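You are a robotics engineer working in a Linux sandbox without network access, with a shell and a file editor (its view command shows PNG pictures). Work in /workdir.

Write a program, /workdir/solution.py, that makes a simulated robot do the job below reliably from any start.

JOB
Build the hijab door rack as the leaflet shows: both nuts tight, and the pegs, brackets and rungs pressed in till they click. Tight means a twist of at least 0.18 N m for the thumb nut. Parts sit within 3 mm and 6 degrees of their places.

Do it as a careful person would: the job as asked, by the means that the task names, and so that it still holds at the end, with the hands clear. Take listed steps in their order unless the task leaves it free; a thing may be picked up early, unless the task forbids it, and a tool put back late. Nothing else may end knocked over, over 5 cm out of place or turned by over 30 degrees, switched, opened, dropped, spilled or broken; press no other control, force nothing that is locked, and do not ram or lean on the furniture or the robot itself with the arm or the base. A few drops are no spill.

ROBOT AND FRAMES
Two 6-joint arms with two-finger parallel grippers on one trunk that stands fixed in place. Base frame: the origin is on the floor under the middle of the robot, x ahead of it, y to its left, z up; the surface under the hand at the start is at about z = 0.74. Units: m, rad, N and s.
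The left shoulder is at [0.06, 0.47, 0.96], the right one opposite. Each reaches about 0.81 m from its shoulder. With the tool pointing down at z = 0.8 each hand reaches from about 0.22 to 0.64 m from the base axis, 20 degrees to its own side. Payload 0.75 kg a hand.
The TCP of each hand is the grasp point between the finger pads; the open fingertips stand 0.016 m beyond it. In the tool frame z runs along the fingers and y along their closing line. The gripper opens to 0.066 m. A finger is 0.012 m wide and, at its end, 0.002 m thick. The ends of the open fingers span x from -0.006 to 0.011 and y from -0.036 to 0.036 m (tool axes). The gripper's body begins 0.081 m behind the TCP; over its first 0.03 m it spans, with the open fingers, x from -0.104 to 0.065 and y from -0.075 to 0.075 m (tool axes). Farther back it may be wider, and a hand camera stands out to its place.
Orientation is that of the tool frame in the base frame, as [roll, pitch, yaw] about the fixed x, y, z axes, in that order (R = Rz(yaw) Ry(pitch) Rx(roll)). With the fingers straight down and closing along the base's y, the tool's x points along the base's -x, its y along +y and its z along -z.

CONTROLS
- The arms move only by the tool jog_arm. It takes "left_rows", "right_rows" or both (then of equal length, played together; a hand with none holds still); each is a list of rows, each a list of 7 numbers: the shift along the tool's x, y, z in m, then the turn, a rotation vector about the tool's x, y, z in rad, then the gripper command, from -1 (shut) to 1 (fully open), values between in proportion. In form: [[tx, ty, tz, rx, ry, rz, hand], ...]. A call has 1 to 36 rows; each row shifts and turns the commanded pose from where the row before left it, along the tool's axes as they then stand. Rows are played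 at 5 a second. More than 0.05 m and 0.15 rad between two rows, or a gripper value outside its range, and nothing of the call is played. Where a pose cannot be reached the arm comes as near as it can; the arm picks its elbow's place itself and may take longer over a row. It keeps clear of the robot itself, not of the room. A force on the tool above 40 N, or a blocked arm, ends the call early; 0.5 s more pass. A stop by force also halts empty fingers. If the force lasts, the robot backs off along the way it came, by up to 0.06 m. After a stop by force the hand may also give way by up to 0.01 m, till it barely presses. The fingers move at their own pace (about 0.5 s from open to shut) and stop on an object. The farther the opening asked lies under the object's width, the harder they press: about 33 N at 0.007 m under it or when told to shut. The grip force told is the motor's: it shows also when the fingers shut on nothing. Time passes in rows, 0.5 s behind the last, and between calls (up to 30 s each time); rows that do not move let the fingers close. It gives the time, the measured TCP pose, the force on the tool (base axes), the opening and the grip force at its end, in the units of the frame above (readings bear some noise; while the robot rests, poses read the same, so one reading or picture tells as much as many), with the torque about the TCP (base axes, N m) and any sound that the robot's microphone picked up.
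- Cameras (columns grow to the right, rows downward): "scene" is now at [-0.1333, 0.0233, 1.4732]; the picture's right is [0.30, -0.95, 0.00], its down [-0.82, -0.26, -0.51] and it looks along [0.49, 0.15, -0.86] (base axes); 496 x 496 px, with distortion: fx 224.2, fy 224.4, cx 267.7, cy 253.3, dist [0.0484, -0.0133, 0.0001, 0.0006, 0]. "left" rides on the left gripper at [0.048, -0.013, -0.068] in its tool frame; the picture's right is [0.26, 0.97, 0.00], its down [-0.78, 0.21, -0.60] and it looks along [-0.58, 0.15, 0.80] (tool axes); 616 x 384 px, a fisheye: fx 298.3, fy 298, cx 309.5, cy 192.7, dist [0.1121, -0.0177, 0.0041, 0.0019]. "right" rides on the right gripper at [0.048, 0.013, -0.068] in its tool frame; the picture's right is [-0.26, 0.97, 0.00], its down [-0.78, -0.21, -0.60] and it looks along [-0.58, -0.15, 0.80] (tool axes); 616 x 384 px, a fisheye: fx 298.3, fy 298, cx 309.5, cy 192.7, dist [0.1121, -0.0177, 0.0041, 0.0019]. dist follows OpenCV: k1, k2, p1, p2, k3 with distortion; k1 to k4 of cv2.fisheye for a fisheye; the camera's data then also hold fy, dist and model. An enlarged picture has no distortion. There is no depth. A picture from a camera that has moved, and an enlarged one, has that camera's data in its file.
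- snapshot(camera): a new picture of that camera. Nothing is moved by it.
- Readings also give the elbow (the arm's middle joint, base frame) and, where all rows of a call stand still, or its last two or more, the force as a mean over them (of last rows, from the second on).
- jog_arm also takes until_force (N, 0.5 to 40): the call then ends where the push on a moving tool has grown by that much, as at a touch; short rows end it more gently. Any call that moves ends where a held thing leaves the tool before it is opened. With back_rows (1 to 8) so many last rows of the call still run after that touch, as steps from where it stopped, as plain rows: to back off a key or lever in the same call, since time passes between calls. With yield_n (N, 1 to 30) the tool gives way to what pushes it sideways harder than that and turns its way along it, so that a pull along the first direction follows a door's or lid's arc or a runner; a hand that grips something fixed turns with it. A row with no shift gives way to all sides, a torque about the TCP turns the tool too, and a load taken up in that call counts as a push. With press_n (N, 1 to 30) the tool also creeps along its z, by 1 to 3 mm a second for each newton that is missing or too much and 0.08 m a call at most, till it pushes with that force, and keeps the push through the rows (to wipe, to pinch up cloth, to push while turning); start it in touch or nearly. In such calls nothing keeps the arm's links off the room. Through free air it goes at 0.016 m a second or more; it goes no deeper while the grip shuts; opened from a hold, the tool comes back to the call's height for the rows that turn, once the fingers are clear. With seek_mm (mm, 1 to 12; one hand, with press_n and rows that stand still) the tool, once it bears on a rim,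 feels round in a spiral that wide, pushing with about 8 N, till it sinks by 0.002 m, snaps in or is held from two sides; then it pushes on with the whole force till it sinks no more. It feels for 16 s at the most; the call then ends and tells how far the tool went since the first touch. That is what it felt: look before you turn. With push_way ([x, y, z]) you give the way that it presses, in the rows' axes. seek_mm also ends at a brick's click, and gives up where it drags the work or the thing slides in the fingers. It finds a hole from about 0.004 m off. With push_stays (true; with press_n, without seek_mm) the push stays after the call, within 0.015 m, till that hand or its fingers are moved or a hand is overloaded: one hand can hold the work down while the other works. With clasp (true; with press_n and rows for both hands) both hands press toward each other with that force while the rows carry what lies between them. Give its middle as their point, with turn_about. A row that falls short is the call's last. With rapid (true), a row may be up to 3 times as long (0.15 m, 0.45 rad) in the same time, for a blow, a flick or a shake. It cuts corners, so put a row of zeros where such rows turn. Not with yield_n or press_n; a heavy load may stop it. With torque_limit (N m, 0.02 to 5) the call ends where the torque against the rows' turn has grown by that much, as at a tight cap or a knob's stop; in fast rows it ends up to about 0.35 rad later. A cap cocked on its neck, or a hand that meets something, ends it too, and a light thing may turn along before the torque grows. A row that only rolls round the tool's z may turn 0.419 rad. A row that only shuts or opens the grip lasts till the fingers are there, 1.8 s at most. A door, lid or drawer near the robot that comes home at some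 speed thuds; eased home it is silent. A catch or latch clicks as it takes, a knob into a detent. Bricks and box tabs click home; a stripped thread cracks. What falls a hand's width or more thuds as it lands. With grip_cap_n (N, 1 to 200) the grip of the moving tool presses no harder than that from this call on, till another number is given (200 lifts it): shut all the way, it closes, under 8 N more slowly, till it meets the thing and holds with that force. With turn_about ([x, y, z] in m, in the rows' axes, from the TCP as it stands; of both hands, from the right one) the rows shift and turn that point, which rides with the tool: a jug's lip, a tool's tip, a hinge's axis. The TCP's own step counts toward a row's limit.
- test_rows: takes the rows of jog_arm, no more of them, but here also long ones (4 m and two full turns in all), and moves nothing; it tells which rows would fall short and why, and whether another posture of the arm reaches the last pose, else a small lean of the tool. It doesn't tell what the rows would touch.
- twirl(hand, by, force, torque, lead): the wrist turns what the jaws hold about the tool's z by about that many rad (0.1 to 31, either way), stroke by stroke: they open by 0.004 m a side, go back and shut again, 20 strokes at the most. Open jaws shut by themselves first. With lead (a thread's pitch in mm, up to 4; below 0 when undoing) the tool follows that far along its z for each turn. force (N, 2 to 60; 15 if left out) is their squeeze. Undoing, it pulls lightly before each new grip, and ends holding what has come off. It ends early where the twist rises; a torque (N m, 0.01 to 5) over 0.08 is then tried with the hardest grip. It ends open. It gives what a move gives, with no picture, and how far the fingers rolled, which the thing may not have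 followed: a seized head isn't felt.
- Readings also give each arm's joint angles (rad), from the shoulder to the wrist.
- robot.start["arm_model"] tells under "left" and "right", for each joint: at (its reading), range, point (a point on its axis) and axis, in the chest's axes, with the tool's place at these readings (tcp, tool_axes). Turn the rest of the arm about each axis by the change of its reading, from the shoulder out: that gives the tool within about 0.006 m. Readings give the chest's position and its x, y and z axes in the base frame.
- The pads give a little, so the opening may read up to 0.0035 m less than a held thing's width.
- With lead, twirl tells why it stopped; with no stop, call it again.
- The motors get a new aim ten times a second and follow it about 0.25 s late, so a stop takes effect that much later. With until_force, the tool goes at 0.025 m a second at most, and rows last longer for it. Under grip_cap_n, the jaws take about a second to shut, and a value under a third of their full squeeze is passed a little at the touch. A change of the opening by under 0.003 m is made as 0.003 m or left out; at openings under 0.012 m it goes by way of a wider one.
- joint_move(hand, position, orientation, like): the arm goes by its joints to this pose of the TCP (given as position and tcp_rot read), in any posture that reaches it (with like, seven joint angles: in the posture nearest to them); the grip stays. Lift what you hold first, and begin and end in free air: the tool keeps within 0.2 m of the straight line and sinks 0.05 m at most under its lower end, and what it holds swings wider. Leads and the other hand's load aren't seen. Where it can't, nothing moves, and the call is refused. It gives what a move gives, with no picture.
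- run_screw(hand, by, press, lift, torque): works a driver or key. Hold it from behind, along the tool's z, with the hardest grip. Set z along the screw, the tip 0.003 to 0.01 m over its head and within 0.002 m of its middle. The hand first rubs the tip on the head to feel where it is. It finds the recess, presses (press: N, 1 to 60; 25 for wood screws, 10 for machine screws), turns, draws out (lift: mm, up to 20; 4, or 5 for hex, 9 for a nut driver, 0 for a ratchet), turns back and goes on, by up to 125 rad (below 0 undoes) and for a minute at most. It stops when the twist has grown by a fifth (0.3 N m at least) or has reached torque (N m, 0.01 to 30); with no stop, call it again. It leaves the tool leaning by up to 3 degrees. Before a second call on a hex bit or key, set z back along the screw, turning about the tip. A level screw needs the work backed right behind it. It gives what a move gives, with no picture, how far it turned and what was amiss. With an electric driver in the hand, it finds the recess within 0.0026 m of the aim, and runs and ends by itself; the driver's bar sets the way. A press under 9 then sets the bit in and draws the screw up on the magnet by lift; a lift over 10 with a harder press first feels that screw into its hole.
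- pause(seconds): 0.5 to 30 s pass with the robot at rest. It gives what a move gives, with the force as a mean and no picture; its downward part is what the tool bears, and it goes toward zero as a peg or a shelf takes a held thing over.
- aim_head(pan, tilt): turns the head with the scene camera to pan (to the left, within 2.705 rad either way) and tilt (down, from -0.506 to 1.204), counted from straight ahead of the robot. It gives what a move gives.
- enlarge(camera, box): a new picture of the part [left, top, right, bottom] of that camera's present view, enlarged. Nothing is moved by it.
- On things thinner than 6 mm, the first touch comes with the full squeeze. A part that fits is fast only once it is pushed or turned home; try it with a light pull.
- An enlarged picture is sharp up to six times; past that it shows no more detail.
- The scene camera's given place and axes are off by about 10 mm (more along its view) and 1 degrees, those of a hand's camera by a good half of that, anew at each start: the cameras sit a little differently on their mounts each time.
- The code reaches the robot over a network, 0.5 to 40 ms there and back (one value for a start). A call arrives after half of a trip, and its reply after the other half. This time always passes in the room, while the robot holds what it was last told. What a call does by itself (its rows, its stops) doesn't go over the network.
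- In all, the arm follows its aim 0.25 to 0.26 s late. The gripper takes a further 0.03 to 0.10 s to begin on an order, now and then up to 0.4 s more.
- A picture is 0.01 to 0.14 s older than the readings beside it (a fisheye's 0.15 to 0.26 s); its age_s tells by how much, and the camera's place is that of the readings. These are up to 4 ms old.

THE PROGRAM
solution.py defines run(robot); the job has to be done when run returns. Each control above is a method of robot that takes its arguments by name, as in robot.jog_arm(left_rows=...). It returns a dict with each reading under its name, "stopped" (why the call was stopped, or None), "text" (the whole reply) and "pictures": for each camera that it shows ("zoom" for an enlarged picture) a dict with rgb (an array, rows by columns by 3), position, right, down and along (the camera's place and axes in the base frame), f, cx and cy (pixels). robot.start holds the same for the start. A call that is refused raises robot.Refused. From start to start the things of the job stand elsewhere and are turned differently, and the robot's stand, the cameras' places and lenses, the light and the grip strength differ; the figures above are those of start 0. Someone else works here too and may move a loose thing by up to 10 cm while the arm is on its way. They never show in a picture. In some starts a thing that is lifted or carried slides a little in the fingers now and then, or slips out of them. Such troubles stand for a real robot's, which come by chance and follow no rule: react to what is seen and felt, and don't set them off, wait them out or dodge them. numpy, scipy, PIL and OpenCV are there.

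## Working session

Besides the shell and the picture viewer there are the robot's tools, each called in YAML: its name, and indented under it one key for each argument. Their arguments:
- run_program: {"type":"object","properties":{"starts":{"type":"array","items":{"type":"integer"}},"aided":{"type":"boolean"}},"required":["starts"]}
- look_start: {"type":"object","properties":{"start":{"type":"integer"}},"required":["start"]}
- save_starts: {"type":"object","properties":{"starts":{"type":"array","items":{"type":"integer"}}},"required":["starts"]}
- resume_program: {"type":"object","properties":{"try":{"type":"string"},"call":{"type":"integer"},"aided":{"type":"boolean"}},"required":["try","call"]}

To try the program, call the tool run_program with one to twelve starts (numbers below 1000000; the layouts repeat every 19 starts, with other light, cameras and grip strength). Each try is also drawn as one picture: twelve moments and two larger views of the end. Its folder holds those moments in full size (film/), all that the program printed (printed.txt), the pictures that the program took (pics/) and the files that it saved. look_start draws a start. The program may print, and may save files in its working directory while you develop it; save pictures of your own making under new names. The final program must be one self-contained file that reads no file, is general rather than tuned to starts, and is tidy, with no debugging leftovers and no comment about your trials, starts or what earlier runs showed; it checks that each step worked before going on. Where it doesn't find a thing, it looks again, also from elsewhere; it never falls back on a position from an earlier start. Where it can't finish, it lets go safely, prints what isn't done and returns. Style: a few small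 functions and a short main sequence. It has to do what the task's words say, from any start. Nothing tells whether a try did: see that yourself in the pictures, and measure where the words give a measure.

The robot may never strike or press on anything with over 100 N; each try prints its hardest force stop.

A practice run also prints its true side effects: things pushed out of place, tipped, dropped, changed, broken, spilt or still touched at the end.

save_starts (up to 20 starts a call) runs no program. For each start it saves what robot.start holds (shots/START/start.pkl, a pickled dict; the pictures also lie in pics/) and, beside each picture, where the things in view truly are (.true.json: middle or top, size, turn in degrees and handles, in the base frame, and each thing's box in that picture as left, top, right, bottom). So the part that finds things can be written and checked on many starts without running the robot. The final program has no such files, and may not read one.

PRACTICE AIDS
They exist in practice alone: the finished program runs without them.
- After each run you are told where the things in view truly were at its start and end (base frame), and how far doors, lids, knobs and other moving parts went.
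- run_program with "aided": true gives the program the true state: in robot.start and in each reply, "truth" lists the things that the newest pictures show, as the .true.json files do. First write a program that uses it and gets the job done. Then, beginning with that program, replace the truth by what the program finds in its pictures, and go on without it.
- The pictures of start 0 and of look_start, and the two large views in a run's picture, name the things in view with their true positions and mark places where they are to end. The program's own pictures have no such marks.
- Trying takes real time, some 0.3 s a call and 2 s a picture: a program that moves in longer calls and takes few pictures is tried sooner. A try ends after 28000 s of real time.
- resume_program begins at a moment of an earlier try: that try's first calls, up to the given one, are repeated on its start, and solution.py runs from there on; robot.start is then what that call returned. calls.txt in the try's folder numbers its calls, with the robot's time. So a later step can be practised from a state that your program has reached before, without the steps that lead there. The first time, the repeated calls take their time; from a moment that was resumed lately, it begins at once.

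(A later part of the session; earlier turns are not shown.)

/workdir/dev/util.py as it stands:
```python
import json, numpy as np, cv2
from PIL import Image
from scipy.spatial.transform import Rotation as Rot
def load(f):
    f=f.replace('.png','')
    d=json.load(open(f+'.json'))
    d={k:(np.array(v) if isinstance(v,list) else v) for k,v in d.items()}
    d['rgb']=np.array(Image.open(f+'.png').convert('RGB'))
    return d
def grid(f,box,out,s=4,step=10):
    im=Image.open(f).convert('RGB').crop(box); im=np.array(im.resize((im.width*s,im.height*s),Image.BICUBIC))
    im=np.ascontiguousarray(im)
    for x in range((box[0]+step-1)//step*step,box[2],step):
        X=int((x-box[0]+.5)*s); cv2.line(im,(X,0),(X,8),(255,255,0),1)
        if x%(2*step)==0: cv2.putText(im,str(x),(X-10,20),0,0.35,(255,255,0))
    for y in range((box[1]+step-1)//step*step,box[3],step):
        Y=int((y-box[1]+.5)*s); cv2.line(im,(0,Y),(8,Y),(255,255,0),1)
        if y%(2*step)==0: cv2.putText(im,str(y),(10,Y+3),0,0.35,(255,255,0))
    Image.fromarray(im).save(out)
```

View /workdir/pics/m2.png

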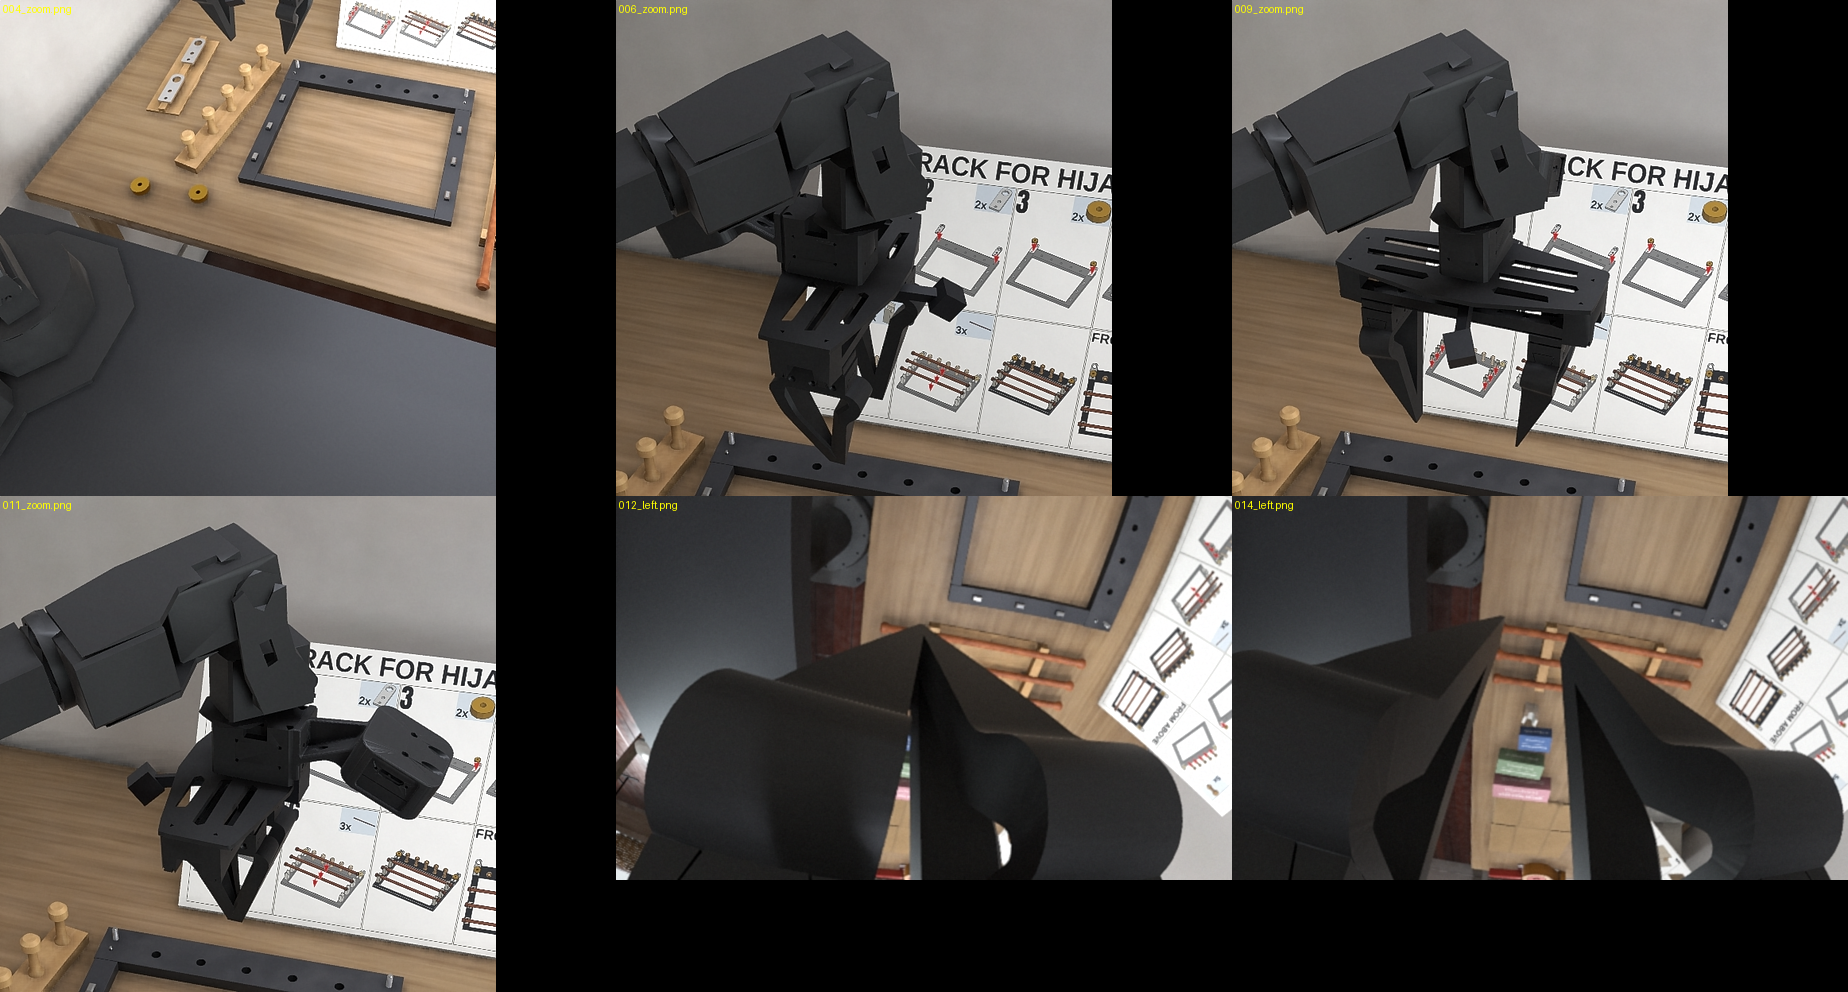

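```bash
cd /workdir; cat > dev/core.py <<'EOF'
import cv2
import numpy as np
from scipy.spatial import ConvexHull
from scipy.spatial.transform import Rotation

MM, DEG = 0.001, np.pi / 180


# ---------------------------------------------------------------- poses

def pose(position=(0, 0, 0), turn=(0, 0, 0)):
    """A 4 x 4 pose from a position and a rotation vector or matrix."""
    T = np.eye(4)
    T[:3, :3] = turn if np.ndim(turn) == 2 else cv2.Rodrigues(np.array(turn, float))[0]
    T[:3, 3] = position
    return T


def shift(x=0.0, y=0.0, z=0.0):
    return pose((x, y, z))


def spin(angle):
    return pose(turn=(0, 0, angle))


def pitch(angle):
    return pose(turn=(0, angle, 0))


def inv(T):
    return pose(-T[:3, :3].T @ T[:3, 3], T[:3, :3].T)


def apply(T, points):
    return np.asarray(points) @ T[:3, :3].T + T[:3, 3]


def rotvec(R):
    return Rotation.from_matrix(R).as_rotvec()


def twist(T):
    return np.r_[T[:3, 3], rotvec(T[:3, :3])]


def nudge(T, step):
    return T @ pose(step[:3], step[3:])


def heading(T):
    return np.arctan2(T[1, 0], T[0, 0])


def unit(v):
    return v / (np.linalg.norm(v, axis=-1, keepdims=True) + 1e-12)


def wrap(angle, period=2 * np.pi):
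    return (angle + period / 2) % period - period / 2


# ---------------------------------------------------------------- shapes

class Shape:
    """Edges (two ends and the normals of the two faces) and the convex solids that hide things."""

    def __init__(self, edges, solids):
        self.edges, self.solids = edges, solids

    def __add__(self, other):
        return Shape(np.concatenate([self.edges, other.edges]), self.solids + other.solids)

    def at(self, T):
        edges = self.edges @ T[:3, :3].T
        edges[:, :2] += T[:3, 3]
        return Shape(edges, [solid.at(T) for solid in self.solids])

    def outline(self, eye):
        """Which edges show from the eye: silhouettes, and creases that face it."""
        a, b, n1, n2 = self.edges.transpose(1, 0, 2)
        sight = eye - (a + b) / 2
        front1, front2 = (sight * n1).sum(1) > 0, (sight * n2).sum(1) > 0
        return (front1 != front2) | (front1 & ((n1 * n2).sum(1) < 0.85))


class Solid:
    def __init__(self, corners, planes=None):
        self.corners = np.asarray(corners, float)
        if planes is None:
            planes = ConvexHull(self.corners).equations
            planes = planes[np.unique(planes.round(5), axis=0, return_index=True)[1]]
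        self.planes = planes
        self.middle = self.corners.mean(0)
        self.radius = np.linalg.norm(self.corners - self.middle, axis=1).max()

    def at(self, T):
        return Solid(apply(T, self.corners), self.planes @ inv(T))

    def depth(self, points):
        """How far the points lie outside (roughly; below zero inside)."""
        return (points @ self.planes[:, :3].T + self.planes[:, 3]).max(1)

    def hides(self, eye, points, margin):
        rays = points - eye
        along = np.clip(rays @ (self.middle - eye) / (rays * rays).sum(1), 0, 1)
        near = np.linalg.norm(eye + along[:, None] * rays - self.middle, axis=1) < self.radius + 2 * abs(margin)
        if near.any():
            slope = rays[near] @ self.planes[:, :3].T + 1e-12
            t = (margin - self.planes[:, :3] @ eye - self.planes[:, 3]) / slope
            near[near] = np.where(slope < 0, t, 0).max(1).clip(0) < np.where(slope > 0, t, 1).min(1).clip(None, 1)
        return near


def loft(rings, hole=False):
    """The body through stacked rings of points (counter-clockwise), or such a hole."""
    a = np.array(rings, float)
    b = np.roll(a, -1, 1)
    sides = unit(np.cross(b[1:] - a[:-1], a[1:] - b[:-1])) * (-1 if hole else 1)
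    cap = np.broadcast_to(unit(np.cross(a[0], b[0]).sum(0)), (1, *a[0].shape))
    faces = np.concatenate([-cap, sides, cap])
    around = np.stack([a, b, faces[:-1], faces[1:]], 2)
    upright = np.stack([a[:-1], a[1:], np.roll(sides, 1, 1), sides], 2)
    if hole:
        return Shape(around[-1], [])
    edges = np.concatenate([around, upright]).reshape(-1, 4, 3)
    return Shape(edges, [Solid(np.concatenate(a[k:k + 2])) for k in range(len(a) - 1)])


def ring(outline, z):
    return np.c_[outline, np.full(len(outline), z)] * MM


def arc(x, y, radius, start=0, end=360, n=24):
    angles = np.linspace(start, end, n, endpoint=end - start < 360) * DEG
    return np.c_[x + radius * np.cos(angles), y + radius * np.sin(angles)]


def lathe(profile, x=0, y=0, n=24, hole=False):
    return loft([ring(arc(x, y, r, n=n), z) for r, z in profile], hole)


def block(x, y, levels):
    """A body of stacked rectangles, each given as half length, half width and height (mm)."""
    return loft([ring([(x - a, y - b), (x + a, y - b), (x + a, y + b), (x - a, y + b)], z) for a, b, z in levels])


def union(shapes):
    """Shapes put together, without the edges along which their faces run on flush."""
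    return sum(shapes[1:], shapes[0])


# ---------------------------------------------------------------- pictures

class View:
    """A picture with its lens and the camera's pose."""

    def __init__(self, picture, camera=None):
        self.rgb = np.asarray(picture['rgb'])
        self.image = cv2.GaussianBlur(np.log(self.rgb.astype(np.float32) + 25), (0, 0), 0.7)
        self.focal = np.array([picture['f'], picture.get('fy', picture['f'])])
        self.middle = np.array([picture['cx'], picture['cy']])
        self.dist = np.array(picture.get('dist', np.zeros(4)))
        self.fisheye = picture.get('model') == 'fisheye'
        axes = Rotation.from_matrix(np.array([picture[k] for k in ('right', 'down', 'along')]).T)
        self.told = pose(picture['position'], axes.as_matrix())
        self.camera = self.told if camera is None else camera
        self.blinds = []

    def pixels(self, points):
        p = (points - self.camera[:3, 3]) @ self.camera[:3, :3]
        r = np.hypot(p[..., 0], p[..., 1]) + 1e-12
        t = np.arctan2(r, p[..., 2]) if self.fisheye else r / np.maximum(p[..., 2], 1e-6)
        k = self.dist if self.fisheye else (*self.dist[:2], 0, 0)
        t2 = np.minimum(t * t, 3)
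        bent = t * (1 + t2 * (k[0] + t2 * (k[1] + t2 * (k[2] + t2 * k[3]))))
        return self.middle + self.focal * p[..., :2] * (bent / r)[..., None]

    def inside(self, uv, border=4):
        return ((uv > border) & (uv < np.array(self.rgb.shape[1::-1]) - 1 - border)).all(-1)

    def samples(self, shape, T, spacing=3.0):
        """Points and directions (in the shape's axes) along those of its edges that show."""
        eye = apply(inv(T), self.camera[:3, 3])
        index = np.flatnonzero(shape.outline(eye))
        a, b = shape.edges[index, 0], shape.edges[index, 1]
        nearest = a + (b - a) * np.clip(((eye - a) * (b - a)).sum(1) / ((b - a) ** 2).sum(1), 0.25, 0.75)[:, None]
        sight = nearest - eye
        length = np.linalg.norm(np.cross(b - a, sight), axis=1) / (sight ** 2).sum(1) * self.focal[0]
        ends = np.cumsum(np.minimum(length, 600))
        marks = np.arange(spacing / 2, ends[-1], spacing)
        i = np.searchsorted(ends, marks)
        part = ((ends[i] - marks) / np.minimum(length[i], 600))[:, None]
        points = b[i] + (a[i] - b[i]) * part
        keep = self.inside(self.pixels(apply(T, points)))
        for solid in shape.solids:
            keep[keep] = ~solid.hides(eye, points[keep], -0.1 * MM)
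        for solid, margin in self.blinds:
            keep[keep] = ~solid.hides(self.camera[:3, 3], apply(T, points[keep]), margin)
        self.last = index[i][keep], part[keep]
        return points[keep], unit(b - a)[i][keep]

    def normals(self, points, directions):
        uv = self.pixels(points)
        along = unit(self.pixels(points + directions * 1e-5) - uv)
        return uv, along[:, ::-1] * [1, -1]

    def steps(self, uv, normals, reach):
        """Offsets and strengths of the steps in colour across each edge point."""
        offsets = np.arange(-reach - 1, reach + 1.01, 0.5)
        line = (uv[:, None] + offsets[:, None] * normals[:, None]).astype(np.float32)
        side = (normals[:, None, ::-1] * [1, -1]).astype(np.float32)
        profile = sum(cv2.remap(self.image, line + k * side, None, cv2.INTER_LINEAR,
                                borderMode=cv2.BORDER_REPLICATE) for k in (-1, 0, 1)) / 3
        slope = np.linalg.norm(profile[:, 2:] - profile[:, :-2], axis=2)
        left, mid, right = slope[:, :-2], slope[:, 1:-1], slope[:, 2:]
        peak = (mid >= left) & (mid > right)
        fine = 0.25 * (left - right) / np.minimum(left - 2 * mid + right, -1e-9)
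        return offsets[2:-2] + np.where(peak, fine, 0), np.where(peak, mid ** 2 / (mid ** 2 + 0.05 ** 2), 0)


def fit(views, shape, T, spread, reaches=(6, 3, 1.5, 0.8), spacing=3.0):
    """Slide the shape's edges onto those of the pictures, from T and within about spread of it.

    Gives the pose, the share of the edges that found a match, and their number.
    """
    start, prior = T, np.diag(1 / np.square(spread))
    for reach in reaches:
        rows = []
        for view in views:
            points, directions = view.samples(shape, T, spacing)
            if len(points):
                uv, normals = view.normals(apply(T, points), directions @ T[:3, :3].T)
                moved = [view.pixels(apply(nudge(T, e), points)) - uv for e in np.eye(6) * 1e-6]
                jacobian = np.stack([(m * normals).sum(1) for m in moved], 1) / 1e-6
                rows.append((jacobian, *view.steps(uv, normals, np.ceil(2 * reach + 1))))
        if not rows:
            return start, 0.0, 0
        J, offsets, strengths = (np.concatenate(part) for part in zip(*rows))
        step, drift = np.zeros(6), twist(inv(start) @ T)
        for _ in range(6):
            miss = offsets - (J @ step)[:, None]
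            pull = strengths * np.exp(-0.5 * (miss / reach) ** 2)
            weight = pull.sum(1) / (pull.sum(1) + 0.25) / (2 * reach) ** 2
            residual = (pull * miss).sum(1) / (pull.sum(1) + 1e-9)
            step += np.linalg.solve(J.T * weight @ J + prior, J.T @ (weight * residual) - prior @ (drift + step))
        T = nudge(T, step)
    match = (strengths * np.exp(-0.5 * (offsets - (J @ step)[:, None]) ** 2)).max(1)
    fit.last = (J, residual, weight)
    return T, float(match.mean()), len(match)
EOF
cat > dev/geo.py <<'EOF'
import sys; sys.path.insert(0,'/workdir/dev')
from core import *
from util import load
from PIL import Image
def draw(view, items, scale=2, box=None):
    im=np.ascontiguousarray(view.rgb)
    im=(255*(im/255.)**0.7).astype(np.uint8)
    if box is None: box=(0,0,im.shape[1],im.shape[0])
    im=im[box[1]:box[3],box[0]:box[2]]
    im=cv2.resize(im,None,fx=scale,fy=scale,interpolation=cv2.INTER_CUBIC)
    for k,(shape,T) in enumerate(items):
        p,_=view.samples(shape,T,4.0/scale*1.5)
        for u,v in (view.pixels(apply(T,p))-box[:2]+0.5)*scale-0.5:
            if 0<=v<im.shape[0]-1 and 0<=u<im.shape[1]-1: cv2.circle(im,(int(round(u*16)),int(round(v*16))),10,[(0,255,0),(255,0,255),(0,255,255)][k%3],-1,cv2.LINE_AA,4)
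    return im
def sheet(ims,out,cols=3):
    H=max(i.shape[0] for i in ims); W=max(i.shape[1] for i in ims)
    M=np.zeros((H*((len(ims)+cols-1)//cols),W*min(cols,len(ims)),3),np.uint8)
    for k,i in enumerate(ims): M[k//cols*H:k//cols*H+i.shape[0],k%cols*W:k%cols*W+i.shape[1]]=i
    Image.fromarray(M).save(out)
def refine(build,par,free,obs,reaches=(4,2,1,0.8,0.8),spread=(.02,.02,.02,.1,.1,.1),psig=1.0,spacing=2.0):
    """obs: list of [views, T]; joint fit of shape parameters and one pose for each"""
    par=dict(par); par0=dict(par); n=len(free)
    for reach in reaches:
        shape=build(par); var=[build({**par,k:par[k]+0.01}) for k in free]
        blocks=[]
        for oi,(views,T) in enumerate(obs):
            for view in views:
                p,d=view.samples(shape,T,spacing)
                if not len(p): continue
                idx,part=view.last
                uv,nr=view.normals(apply(T,p),d@T[:3,:3].T)
                J=np.zeros((len(p),n+6*len(obs)))
                for j,s in enumerate(var):
                    q=s.edges[idx,1]+(s.edges[idx,0]-s.edges[idx,1])*part
                    J[:,j]=((view.pixels(apply(T,q))-uv)*nr).sum(1)/0.01
                for j,e in enumerate(np.eye(6)*1e-6):
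                    J[:,n+6*oi+j]=((view.pixels(apply(nudge(T,e),p))-uv)*nr).sum(1)/1e-6
                blocks.append((J,*view.steps(uv,nr,np.ceil(2*reach+1))))
        J,off,st=(np.concatenate(x) for x in zip(*blocks))
        prior=np.diag(np.r_[np.full(n,1/psig**2),np.tile(1/np.square(spread),len(obs))]); step=np.zeros(J.shape[1])
        for _ in range(8):
            miss=off-(J@step)[:,None]; pull=st*np.exp(-.5*(miss/reach)**2)
            w=pull.sum(1)/(pull.sum(1)+.25)/(2*reach)**2; res=(pull*miss).sum(1)/(pull.sum(1)+1e-9)
            H=J.T*w@J+prior; step+=np.linalg.solve(H,J.T@(w*res)-prior@step)
        for j,k in enumerate(free): par[k]+=step[j]
        for oi,o in enumerate(obs): o[1]=nudge(o[1],step[n+6*oi:n+6*oi+6])
    sd=np.sqrt(np.diag(np.linalg.inv(H)))
    print('rms',np.sqrt((w*res**2).sum()/w.sum()).round(3),'inl',(w.mean()*(2*reach)**2).round(2),' '.join(f'{k}={par[k]:.2f}({sd[j]:.2f})' for j,k in enumerate(free)))
    return par
FP=dict(W=164,D=135,H=12,rail=26,top=50,bot=15,hy=106,hp=50,hr=4.3,sx=151,sy=118,sr=3,sH=30,sc=1.0,sch=1.7,py=102,pr=2.3,pH=15.5,pc=.8,pch=1.3,tx=151,ty=-29,tp=65,ta=4,tb=7,tH=20,tc=2,tch=3)
def frame(p):
    g=type('g',(),p)
    outer=block(0,0,[(g.W,g.D,0),(g.W,g.D,g.H)])
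    inner=block(0,(g.bot-g.top)/2,[(g.W-g.rail,g.D-(g.top+g.bot)/2,z) for z in (0,g.H)])
    e=inner.edges.copy(); e[:,2:,:2]*=-1; e[:4,2]=[0,0,1]; e[:4,2]=e[:4,3]
    e[:4,2]=[0,0,-1]
    bars=[block(s*(g.W-g.rail/2),0,[(g.rail/2,g.D,z) for z in (0,g.H)]) for s in (-1,1)]+[block(0,g.D-g.top/2,[(g.W,g.top/2,z) for z in (0,g.H)]),block(0,-g.D+g.bot/2,[(g.W,g.bot/2,z) for z in (0,g.H)])]
    S=[Shape(np.concatenate([outer.edges,e]),[b.solids[0] for b in bars])]
    S+=[lathe([(g.hr,0),(g.hr,g.H)],k*g.hp,g.hy,hole=True) for k in range(-2,3)]
    for s in (-1,1):
        S+=[lathe([(g.sr,g.H),(g.sr,g.sH-g.sch),(g.sr-g.sc,g.sH)],s*g.sx,g.sy),lathe([(g.pr,g.H),(g.pr,g.pH-g.pch),(g.pr-g.pc,g.pH)],s*g.sx,g.py)]
        S+=[block(s*g.tx,g.ty+k*g.tp,[(g.ta,g.tb,g.H),(g.ta,g.tb,g.tH-g.tch),(g.ta-g.tc,g.tb-g.tc,g.tH)]) for k in (-1,0,1)]
    return union(S)
EOF
python3 - <<'EOF'
import sys,time; sys.path.insert(0,'dev')
from geo import *
F=pose((.501,.216,.74),(0,0,-87*DEG)); S=frame(FP)
ims=[]
for f in ['004_start0/pics/009_zoom','007_start0/pics/004_zoom','005_start0/pics/019_left','005_start0/pics/009_left','005_start0/pics/016_left','005_start0/pics/000_left']:
    v=View(load('runs/'+f)); t=time.time()
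    T,m,n=fit([v],S,F,(.02,.02,.02,.05,.05,.05),reaches=(24,12,6,3,1.5,.8))
    print(f,m,n,twist(inv(F)@T)/([MM]*3+[DEG]*3),time.time()-t)
    ims.append(draw(v,[(S,T),(S,F)],1))
sheet(ims,'pics/m.png')
EOF
```

```text
004_start0/pics/009_zoom 0.8449877837269336 1413 [ -4.05446918  20.11868293 -24.64785988   0.68622736  -0.36708714
   0.04962034] 0.09639334678649902
007_start0/pics/004_zoom 0.9235563850286729 792 [ -6.37269779  19.29315561 -25.50495767   0.72757087  -0.30600689
   0.07219297] 0.048370361328125
005_start0/pics/019_left 0.6904353747322538 890 [-5.95096432  7.94539201 -0.02459632  2.49928289  1.79180189  3.40342747] 0.05830836296081543
005_start0/pics/009_left 0.7018909531828529 612 [ 6.55393471  7.83332901 -3.38946323  0.40766537  2.7828012   3.7166443 ] 0.042806148529052734
005_start0/pics/016_left 0.6385352863346905 962 [ 1.86660333  2.58805912 -1.02634946  1.34821999  1.56639285  2.47108626] 0.06290125846862793
005_start0/pics/000_left 0.7291779738781415 881 [-19.72021712  17.96397358   2.34151157   2.47221851   1.82475164
   4.30054464] 0.05719327926635742
```

View /workdir/pics/m.png

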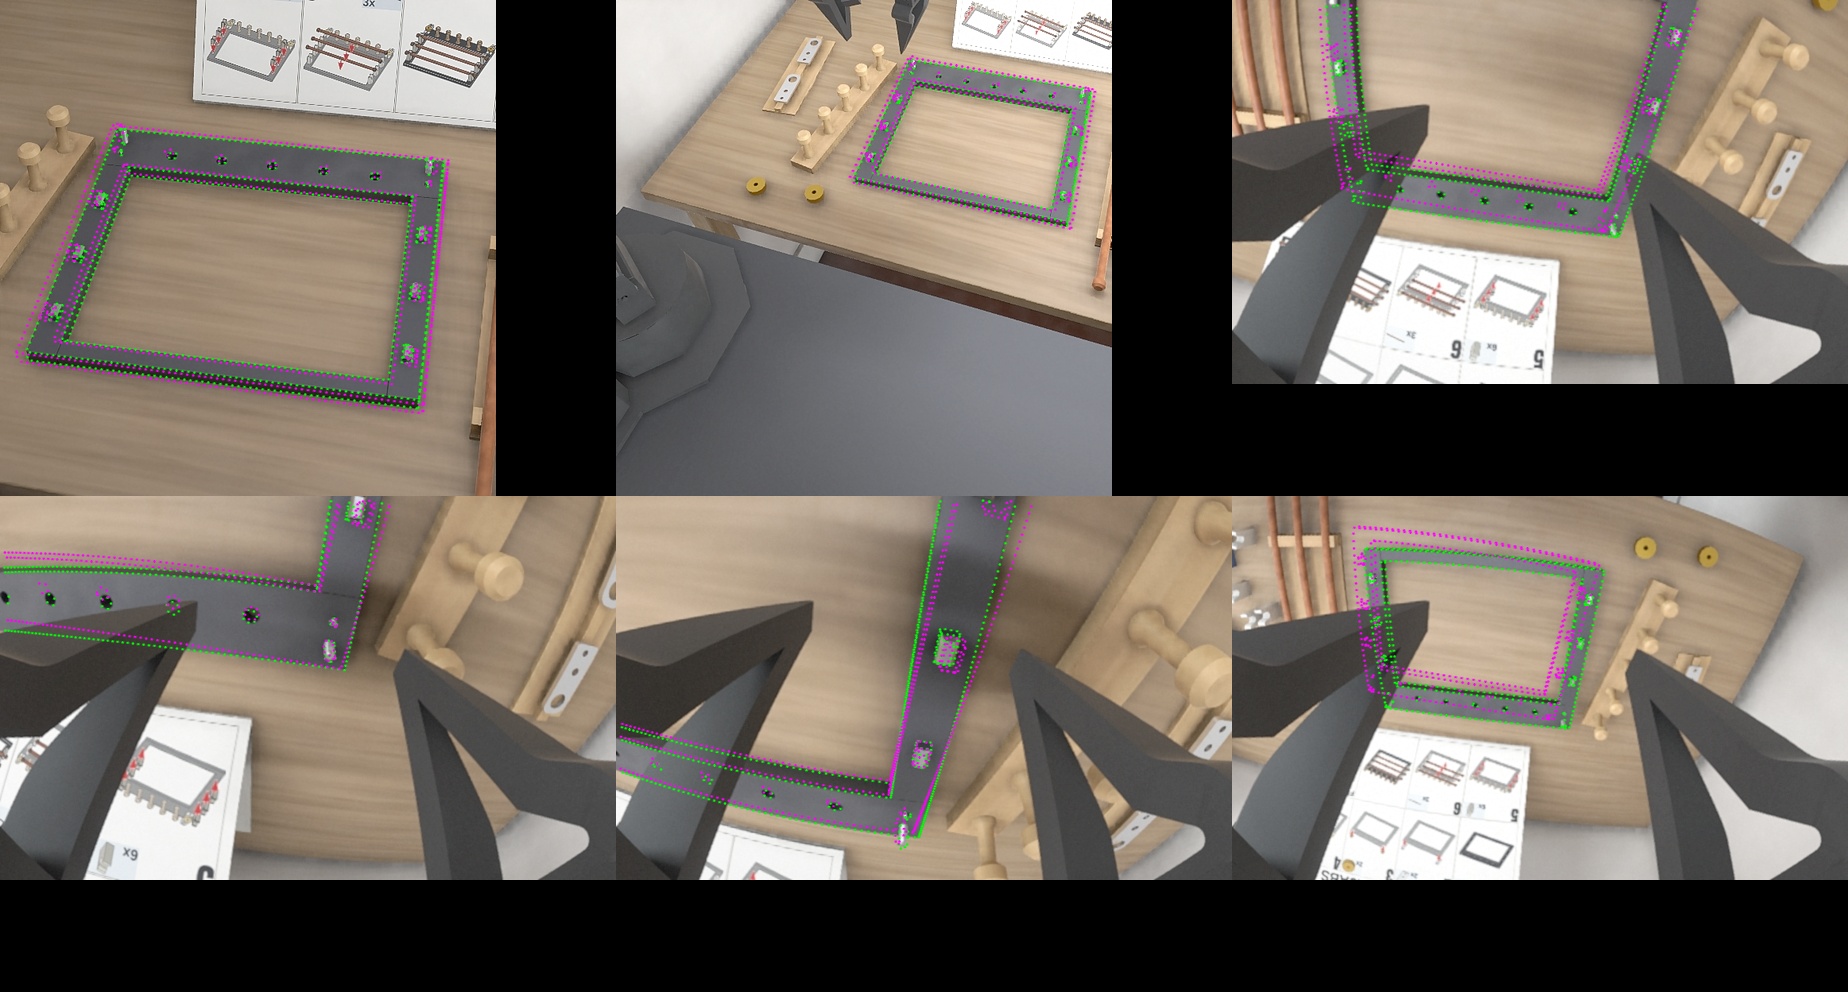

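```bash
cd /workdir; cat > dev/g1.py <<'EOF'
import sys,time,pickle; sys.path.insert(0,'dev')
from geo import *
F=pose((.501,.216,.74),(0,0,-87*DEG)); S=frame(FP)
groups=[['004_start0/pics/009_zoom','004_start0/pics/006_zoom'],['007_start0/pics/004_zoom'],['005_start0/pics/019_left'],['005_start0/pics/009_left','005_start0/pics/010_zoom'],['005_start0/pics/012_left','005_start0/pics/013_zoom','005_start0/pics/014_zoom'],['005_start0/pics/016_left','005_start0/pics/017_zoom'],['005_start0/pics/000_left'],
['006_start0/pics/005_left','006_start0/pics/006_zoom','006_start0/pics/007_zoom'],['006_start0/pics/009_left','006_start0/pics/010_zoom'],['006_start0/pics/013_left','006_start0/pics/014_zoom'],['006_start0/pics/025_right','006_start0/pics/027_zoom']]
obs=[]
for g in groups:
    vs=[View(load('runs/'+f)) for f in g]
    best=None
    rng=np.random.default_rng(0)
    for k in range(12):
        C=vs[0].camera
        T0=C@pose(turn=rng.normal(0,.04,3)*(k>0))@inv(C)@F
        T,m,n=fit(vs[:1],S,T0,(.02,.02,.02,.05,.05,.05),reaches=(24,12,6,3,1.5,.8))
        if best is None or m>best[1]: best=(T,m,n)
    print(g[0],best[1:],(twist(inv(F)@best[0])/([MM]*3+[DEG]*3)).round(1))
    obs.append([vs,best[0]])
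free=[k for k in FP if k not in ('W',)]
par=refine(frame,FP,free,obs,reaches=(6,4,3,2,1.5,1,.8,.8))
pickle.dump((par,[o[1] for o in obs],groups),open('dev/g1.pkl','wb'))
S=frame(par)
sheet([draw(obs[i][0][j],[(S,obs[i][1])],1) for i,j in ((3,1),(5,1),(7,1),(8,1),(9,1),(7,0))],'pics/m.png')
EOF
python3 dev/g1.py
```

```text
004_start0/pics/009_zoom (0.844963707952764, 1413) [ -4.1  20.1 -24.6   0.7  -0.4   0. ]
007_start0/pics/004_zoom (0.9254588323428815, 742) [ -6.5  19.6 -25.9   0.8  -0.3   0.1]
005_start0/pics/019_left (0.6944313760858569, 890) [-5.9  8.  -0.   2.5  1.8  3.4]
005_start0/pics/009_left (0.7063374574667235, 610) [ 6.6  7.8 -3.2  0.3  2.8  3.7]
005_start0/pics/012_left (0.6108437496433888, 868) [ 8.8  2.8 -0.4  1.2  1.5  3.2]
005_start0/pics/016_left (0.6389588781631331, 961) [ 1.9  2.6 -1.   1.3  1.6  2.5]
005_start0/pics/000_left (0.7291779738792388, 881) [-19.7  18.    2.3   2.5   1.8   4.3]
006_start0/pics/005_left (0.42111895905242586, 783) [-7.1  7.   1.2  3.5 -3.3 -1.6]
006_start0/pics/009_left (0.4369620426856206, 921) [-3.3  5.4  3.8 -0.8 -4.  -1.9]
006_start0/pics/013_left (0.45852441885033995, 933) [13.8 17.3  4.9  2.  -1.4  3.7]
006_start0/pics/025_right (0.6055968585683875, 573) [  1.  -10.6  -3.2   0.5   2.3   1. ]
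rms 0.495 inl 0.58 D=135.35(0.12) H=13.36(0.03) rail=26.10(0.03) top=50.04(0.06) bot=14.71(0.13) hy=105.48(0.11) hp=50.20(0.03) hr=4.07(0.02) sx=150.83(0.04) sy=117.42(0.12) sr=2.73(0.03) sH=30.68(0.07) sc=0.67(0.05) sch=1.46(0.20) py=101.75(0.13) pr=1.42(0.06) pH=15.95(0.09) pc=-0.01(0.08) pch=1.22(0.97) tx=151.12(0.03) ty=-29.94(0.11) tp=65.68(0.08) ta=3.80(0.01) tb=6.81(0.01) tH=21.73(0.03) tc=1.52(0.02) tch=2.07(0.02)
```

View /workdir/pics/m.png

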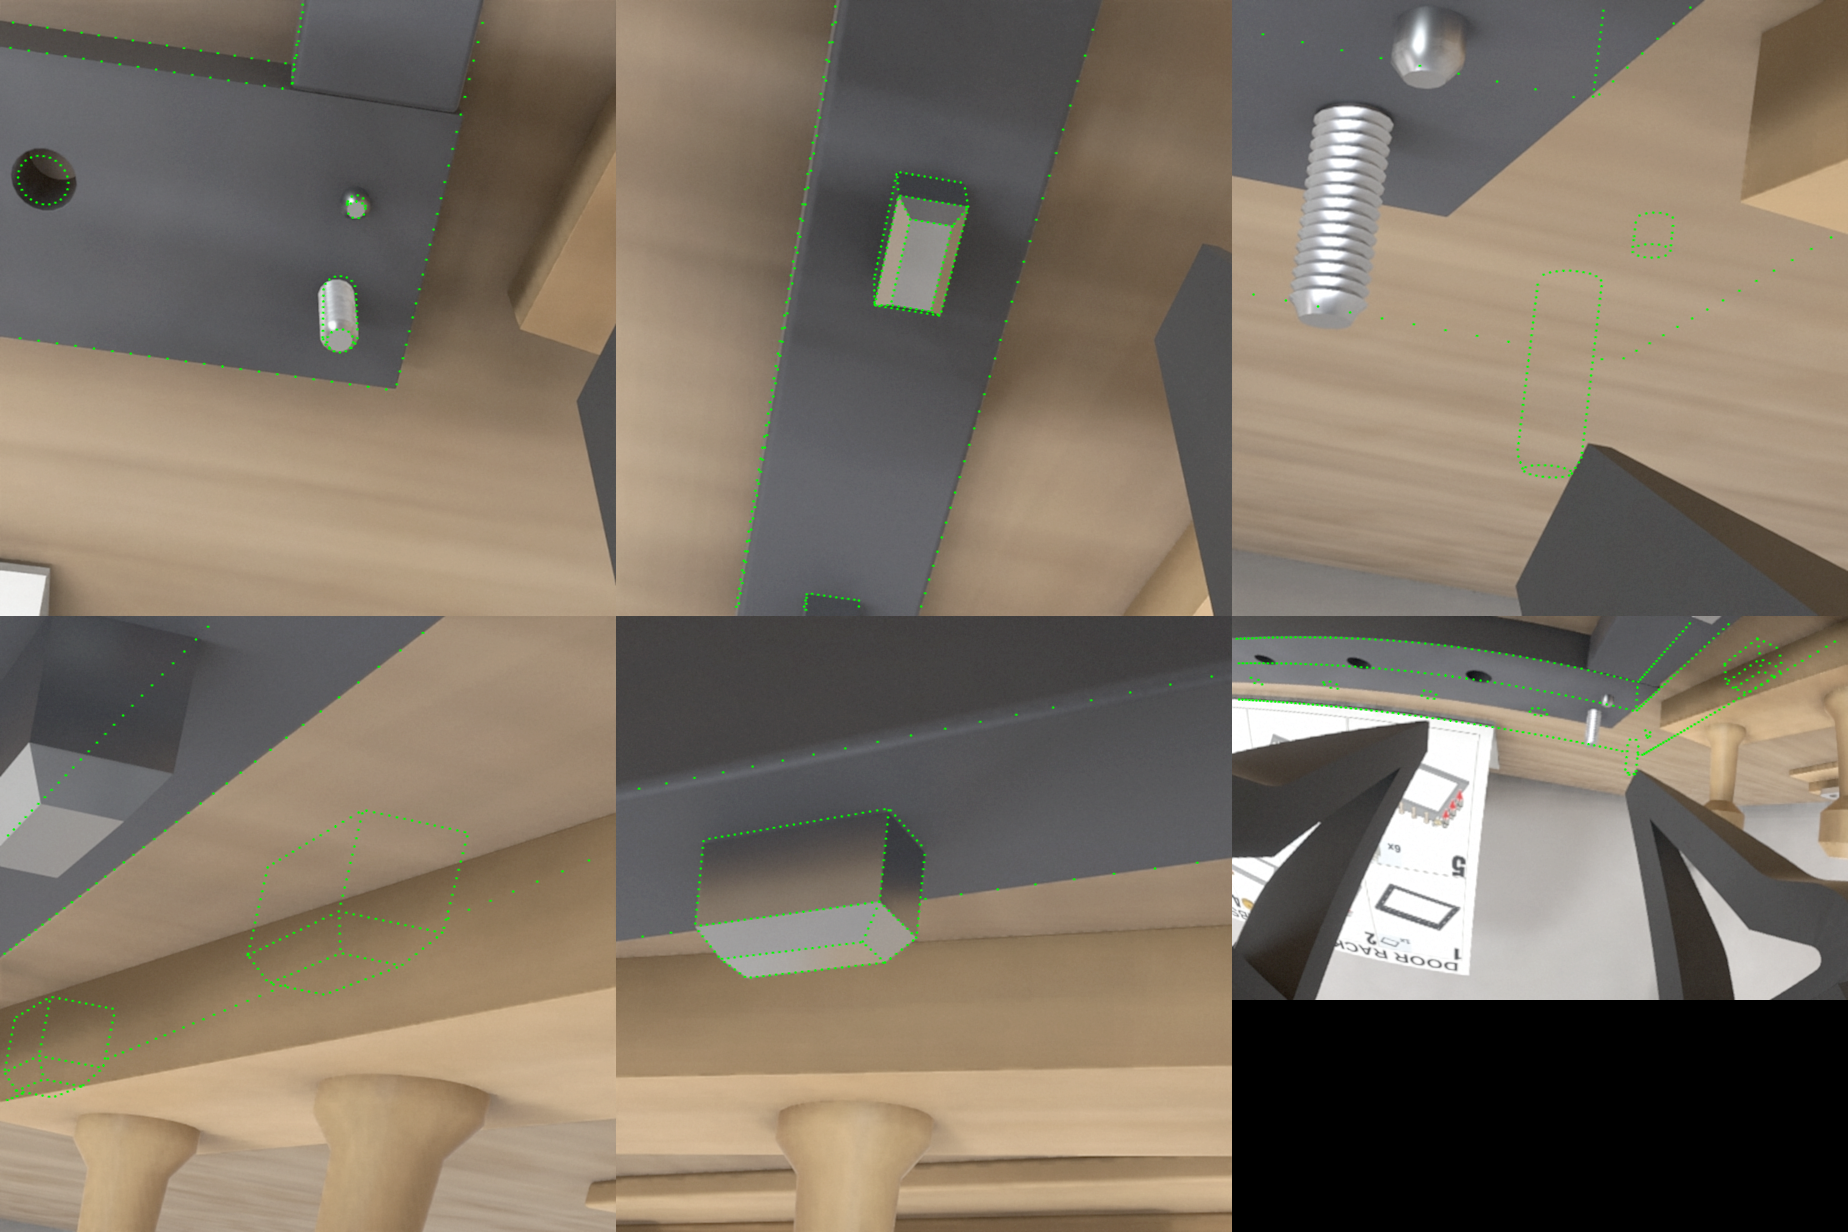

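```bash
cd /workdir; sed -i 's/^FP=dict.*/FP=dict(W=164,D=135,H=14,rail=26,top=50,bot=15,hy=105.5,hp=50.2,hr=5.2,sx=151,sy=117.4,sr=3,sH=30.5,sc=0.9,sch=1.5,py=101.7,pr=2.5,pH=18.5,pc=.9,pch=1.6,tx=151,ty=-30,tp=65.5,ta=3.8,tb=6.8,tH=22,tc=1.5,tch=2)/' dev/geo.py
sed -i 's/for k in range(12):/for k in range(40):/; s/T0=C@pose(turn=rng.normal(0,.04,3)\*(k>0))@inv(C)@F/T0=pose(C[:3,3]+rng.normal(0,.005,3))@pose(turn=rng.normal(0,.025,3)+[.03,-.03,.05])@pose(-C[:3,3])@F/; s/reaches=(24,12,6,3,1.5,.8))/reaches=(12,6,3,1.5,.8),spacing=5)/' dev/g1.py
sed -i 's/^sheet.*/sheet([draw(obs[i][0][j],[(S,obs[i][1])],1) for i,j in ((3,1),(7,1),(8,1))],"pics\/m.png")/' dev/g1.py
python3 dev/g1.py
```

```text
004_start0/pics/009_zoom (0.8974914947283317, 855) [ -4.1  20.7 -26.8   0.7  -0.3   0.1]
007_start0/pics/004_zoom (0.9300272247167162, 480) [ -6.4  19.9 -27.5   0.7  -0.2   0.1]
005_start0/pics/019_left (0.6797863474312016, 546) [-6.   8.7 -1.8  2.2  1.9  3.5]
005_start0/pics/009_left (0.7073856945853761, 370) [ 6.   8.5 -7.7  1.4  2.5  3.6]
005_start0/pics/012_left (0.6411617629792764, 537) [ 7.3  4.3 -5.7  1.9  2.   3.4]
005_start0/pics/016_left (0.6758527381677981, 570) [ 1.7  4.  -3.9  1.5  1.6  2.5]
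005_start0/pics/000_left (0.7310853583599194, 531) [-19.7  18.1   0.7   2.5   1.8   4.3]
006_start0/pics/005_left (0.3863989472777621, 353) [-4.5 -8.5 -4.3  4.6 -2.3  0.1]
006_start0/pics/009_left (0.40549236505540165, 574) [-2.7 -2.5  3.3 -1.3 -3.2  2.1]
006_start0/pics/013_left (0.5589814622047806, 524) [ 8.2  0.5 -3.7  2.4 -0.5  2.3]
006_start0/pics/025_right (0.7659486585061351, 338) [ -7.2 -18.5   0.2   0.8  -0.1   2.1]
rms 0.487 inl 0.58 D=134.51(0.11) H=14.21(0.03) rail=26.15(0.03) top=49.56(0.06) bot=14.45(0.13) hy=104.87(0.11) hp=50.24(0.03) hr=5.13(0.02) sx=150.57(0.04) sy=117.19(0.12) sr=2.62(0.03) sH=29.72(0.06) sc=-0.18(0.05) sch=1.90(0.78) py=100.65(0.12) pr=1.53(0.04) pH=18.73(0.07) pc=0.23(0.06) pch=2.00(0.78) tx=151.20(0.03) ty=-29.23(0.11) tp=65.25(0.08) ta=3.87(0.01) tb=6.92(0.02) tH=21.42(0.04) tc=1.56(0.02) tch=1.90(0.02)
```

View /workdir/pics/m.png

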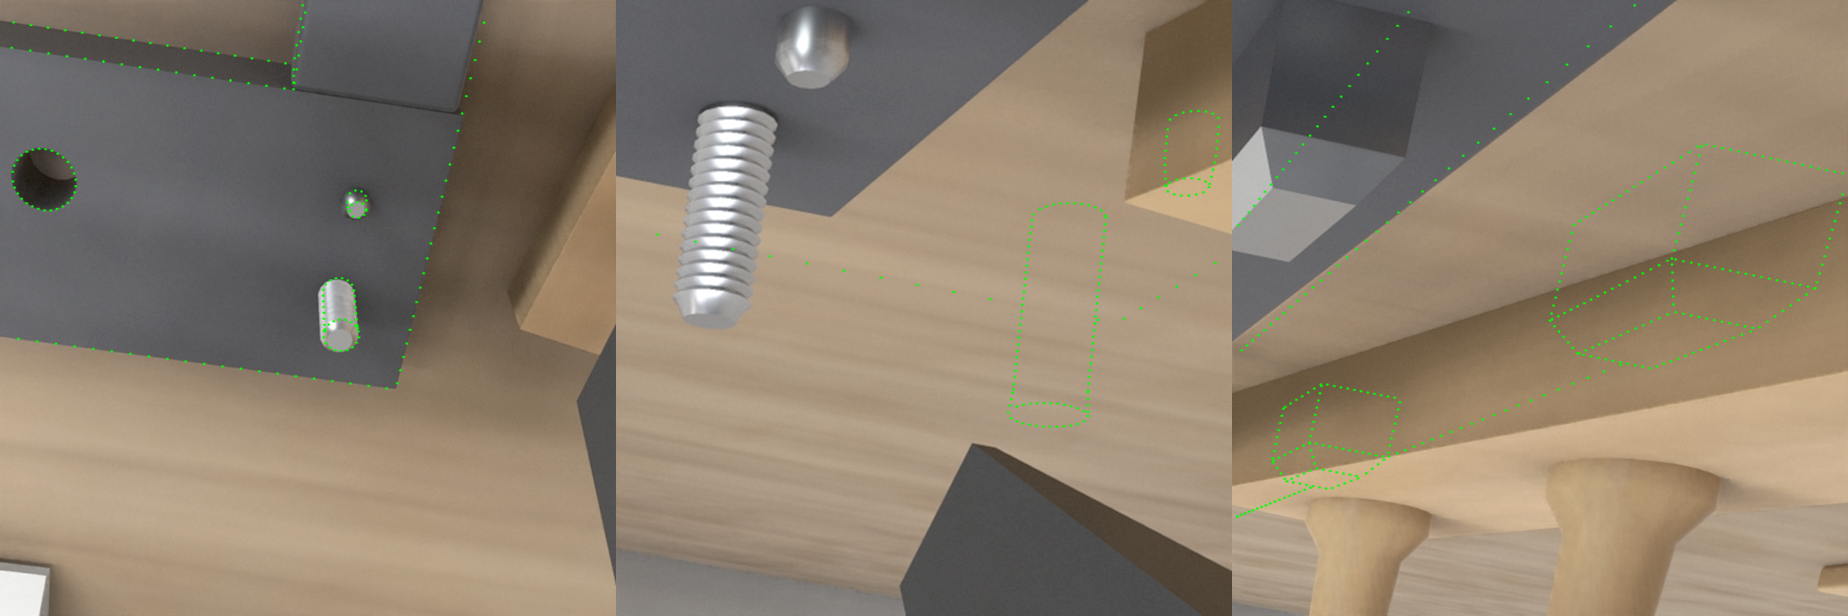

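```bash
cd /workdir; python3 - <<'EOF'
import sys; sys.path.insert(0,'dev')
from util import *
im=np.array(Image.open('runs/005_start0/pics/002_left.png').convert('RGB'))
Image.fromarray((255*np.clip(im/150.,0,1)**0.75).astype(np.uint8)).save('/tmp/a.png')
grid('/tmp/a.png',(0,80,616,384),'pics/m.png',3,10)
EOF
```

```text
(no output)
```

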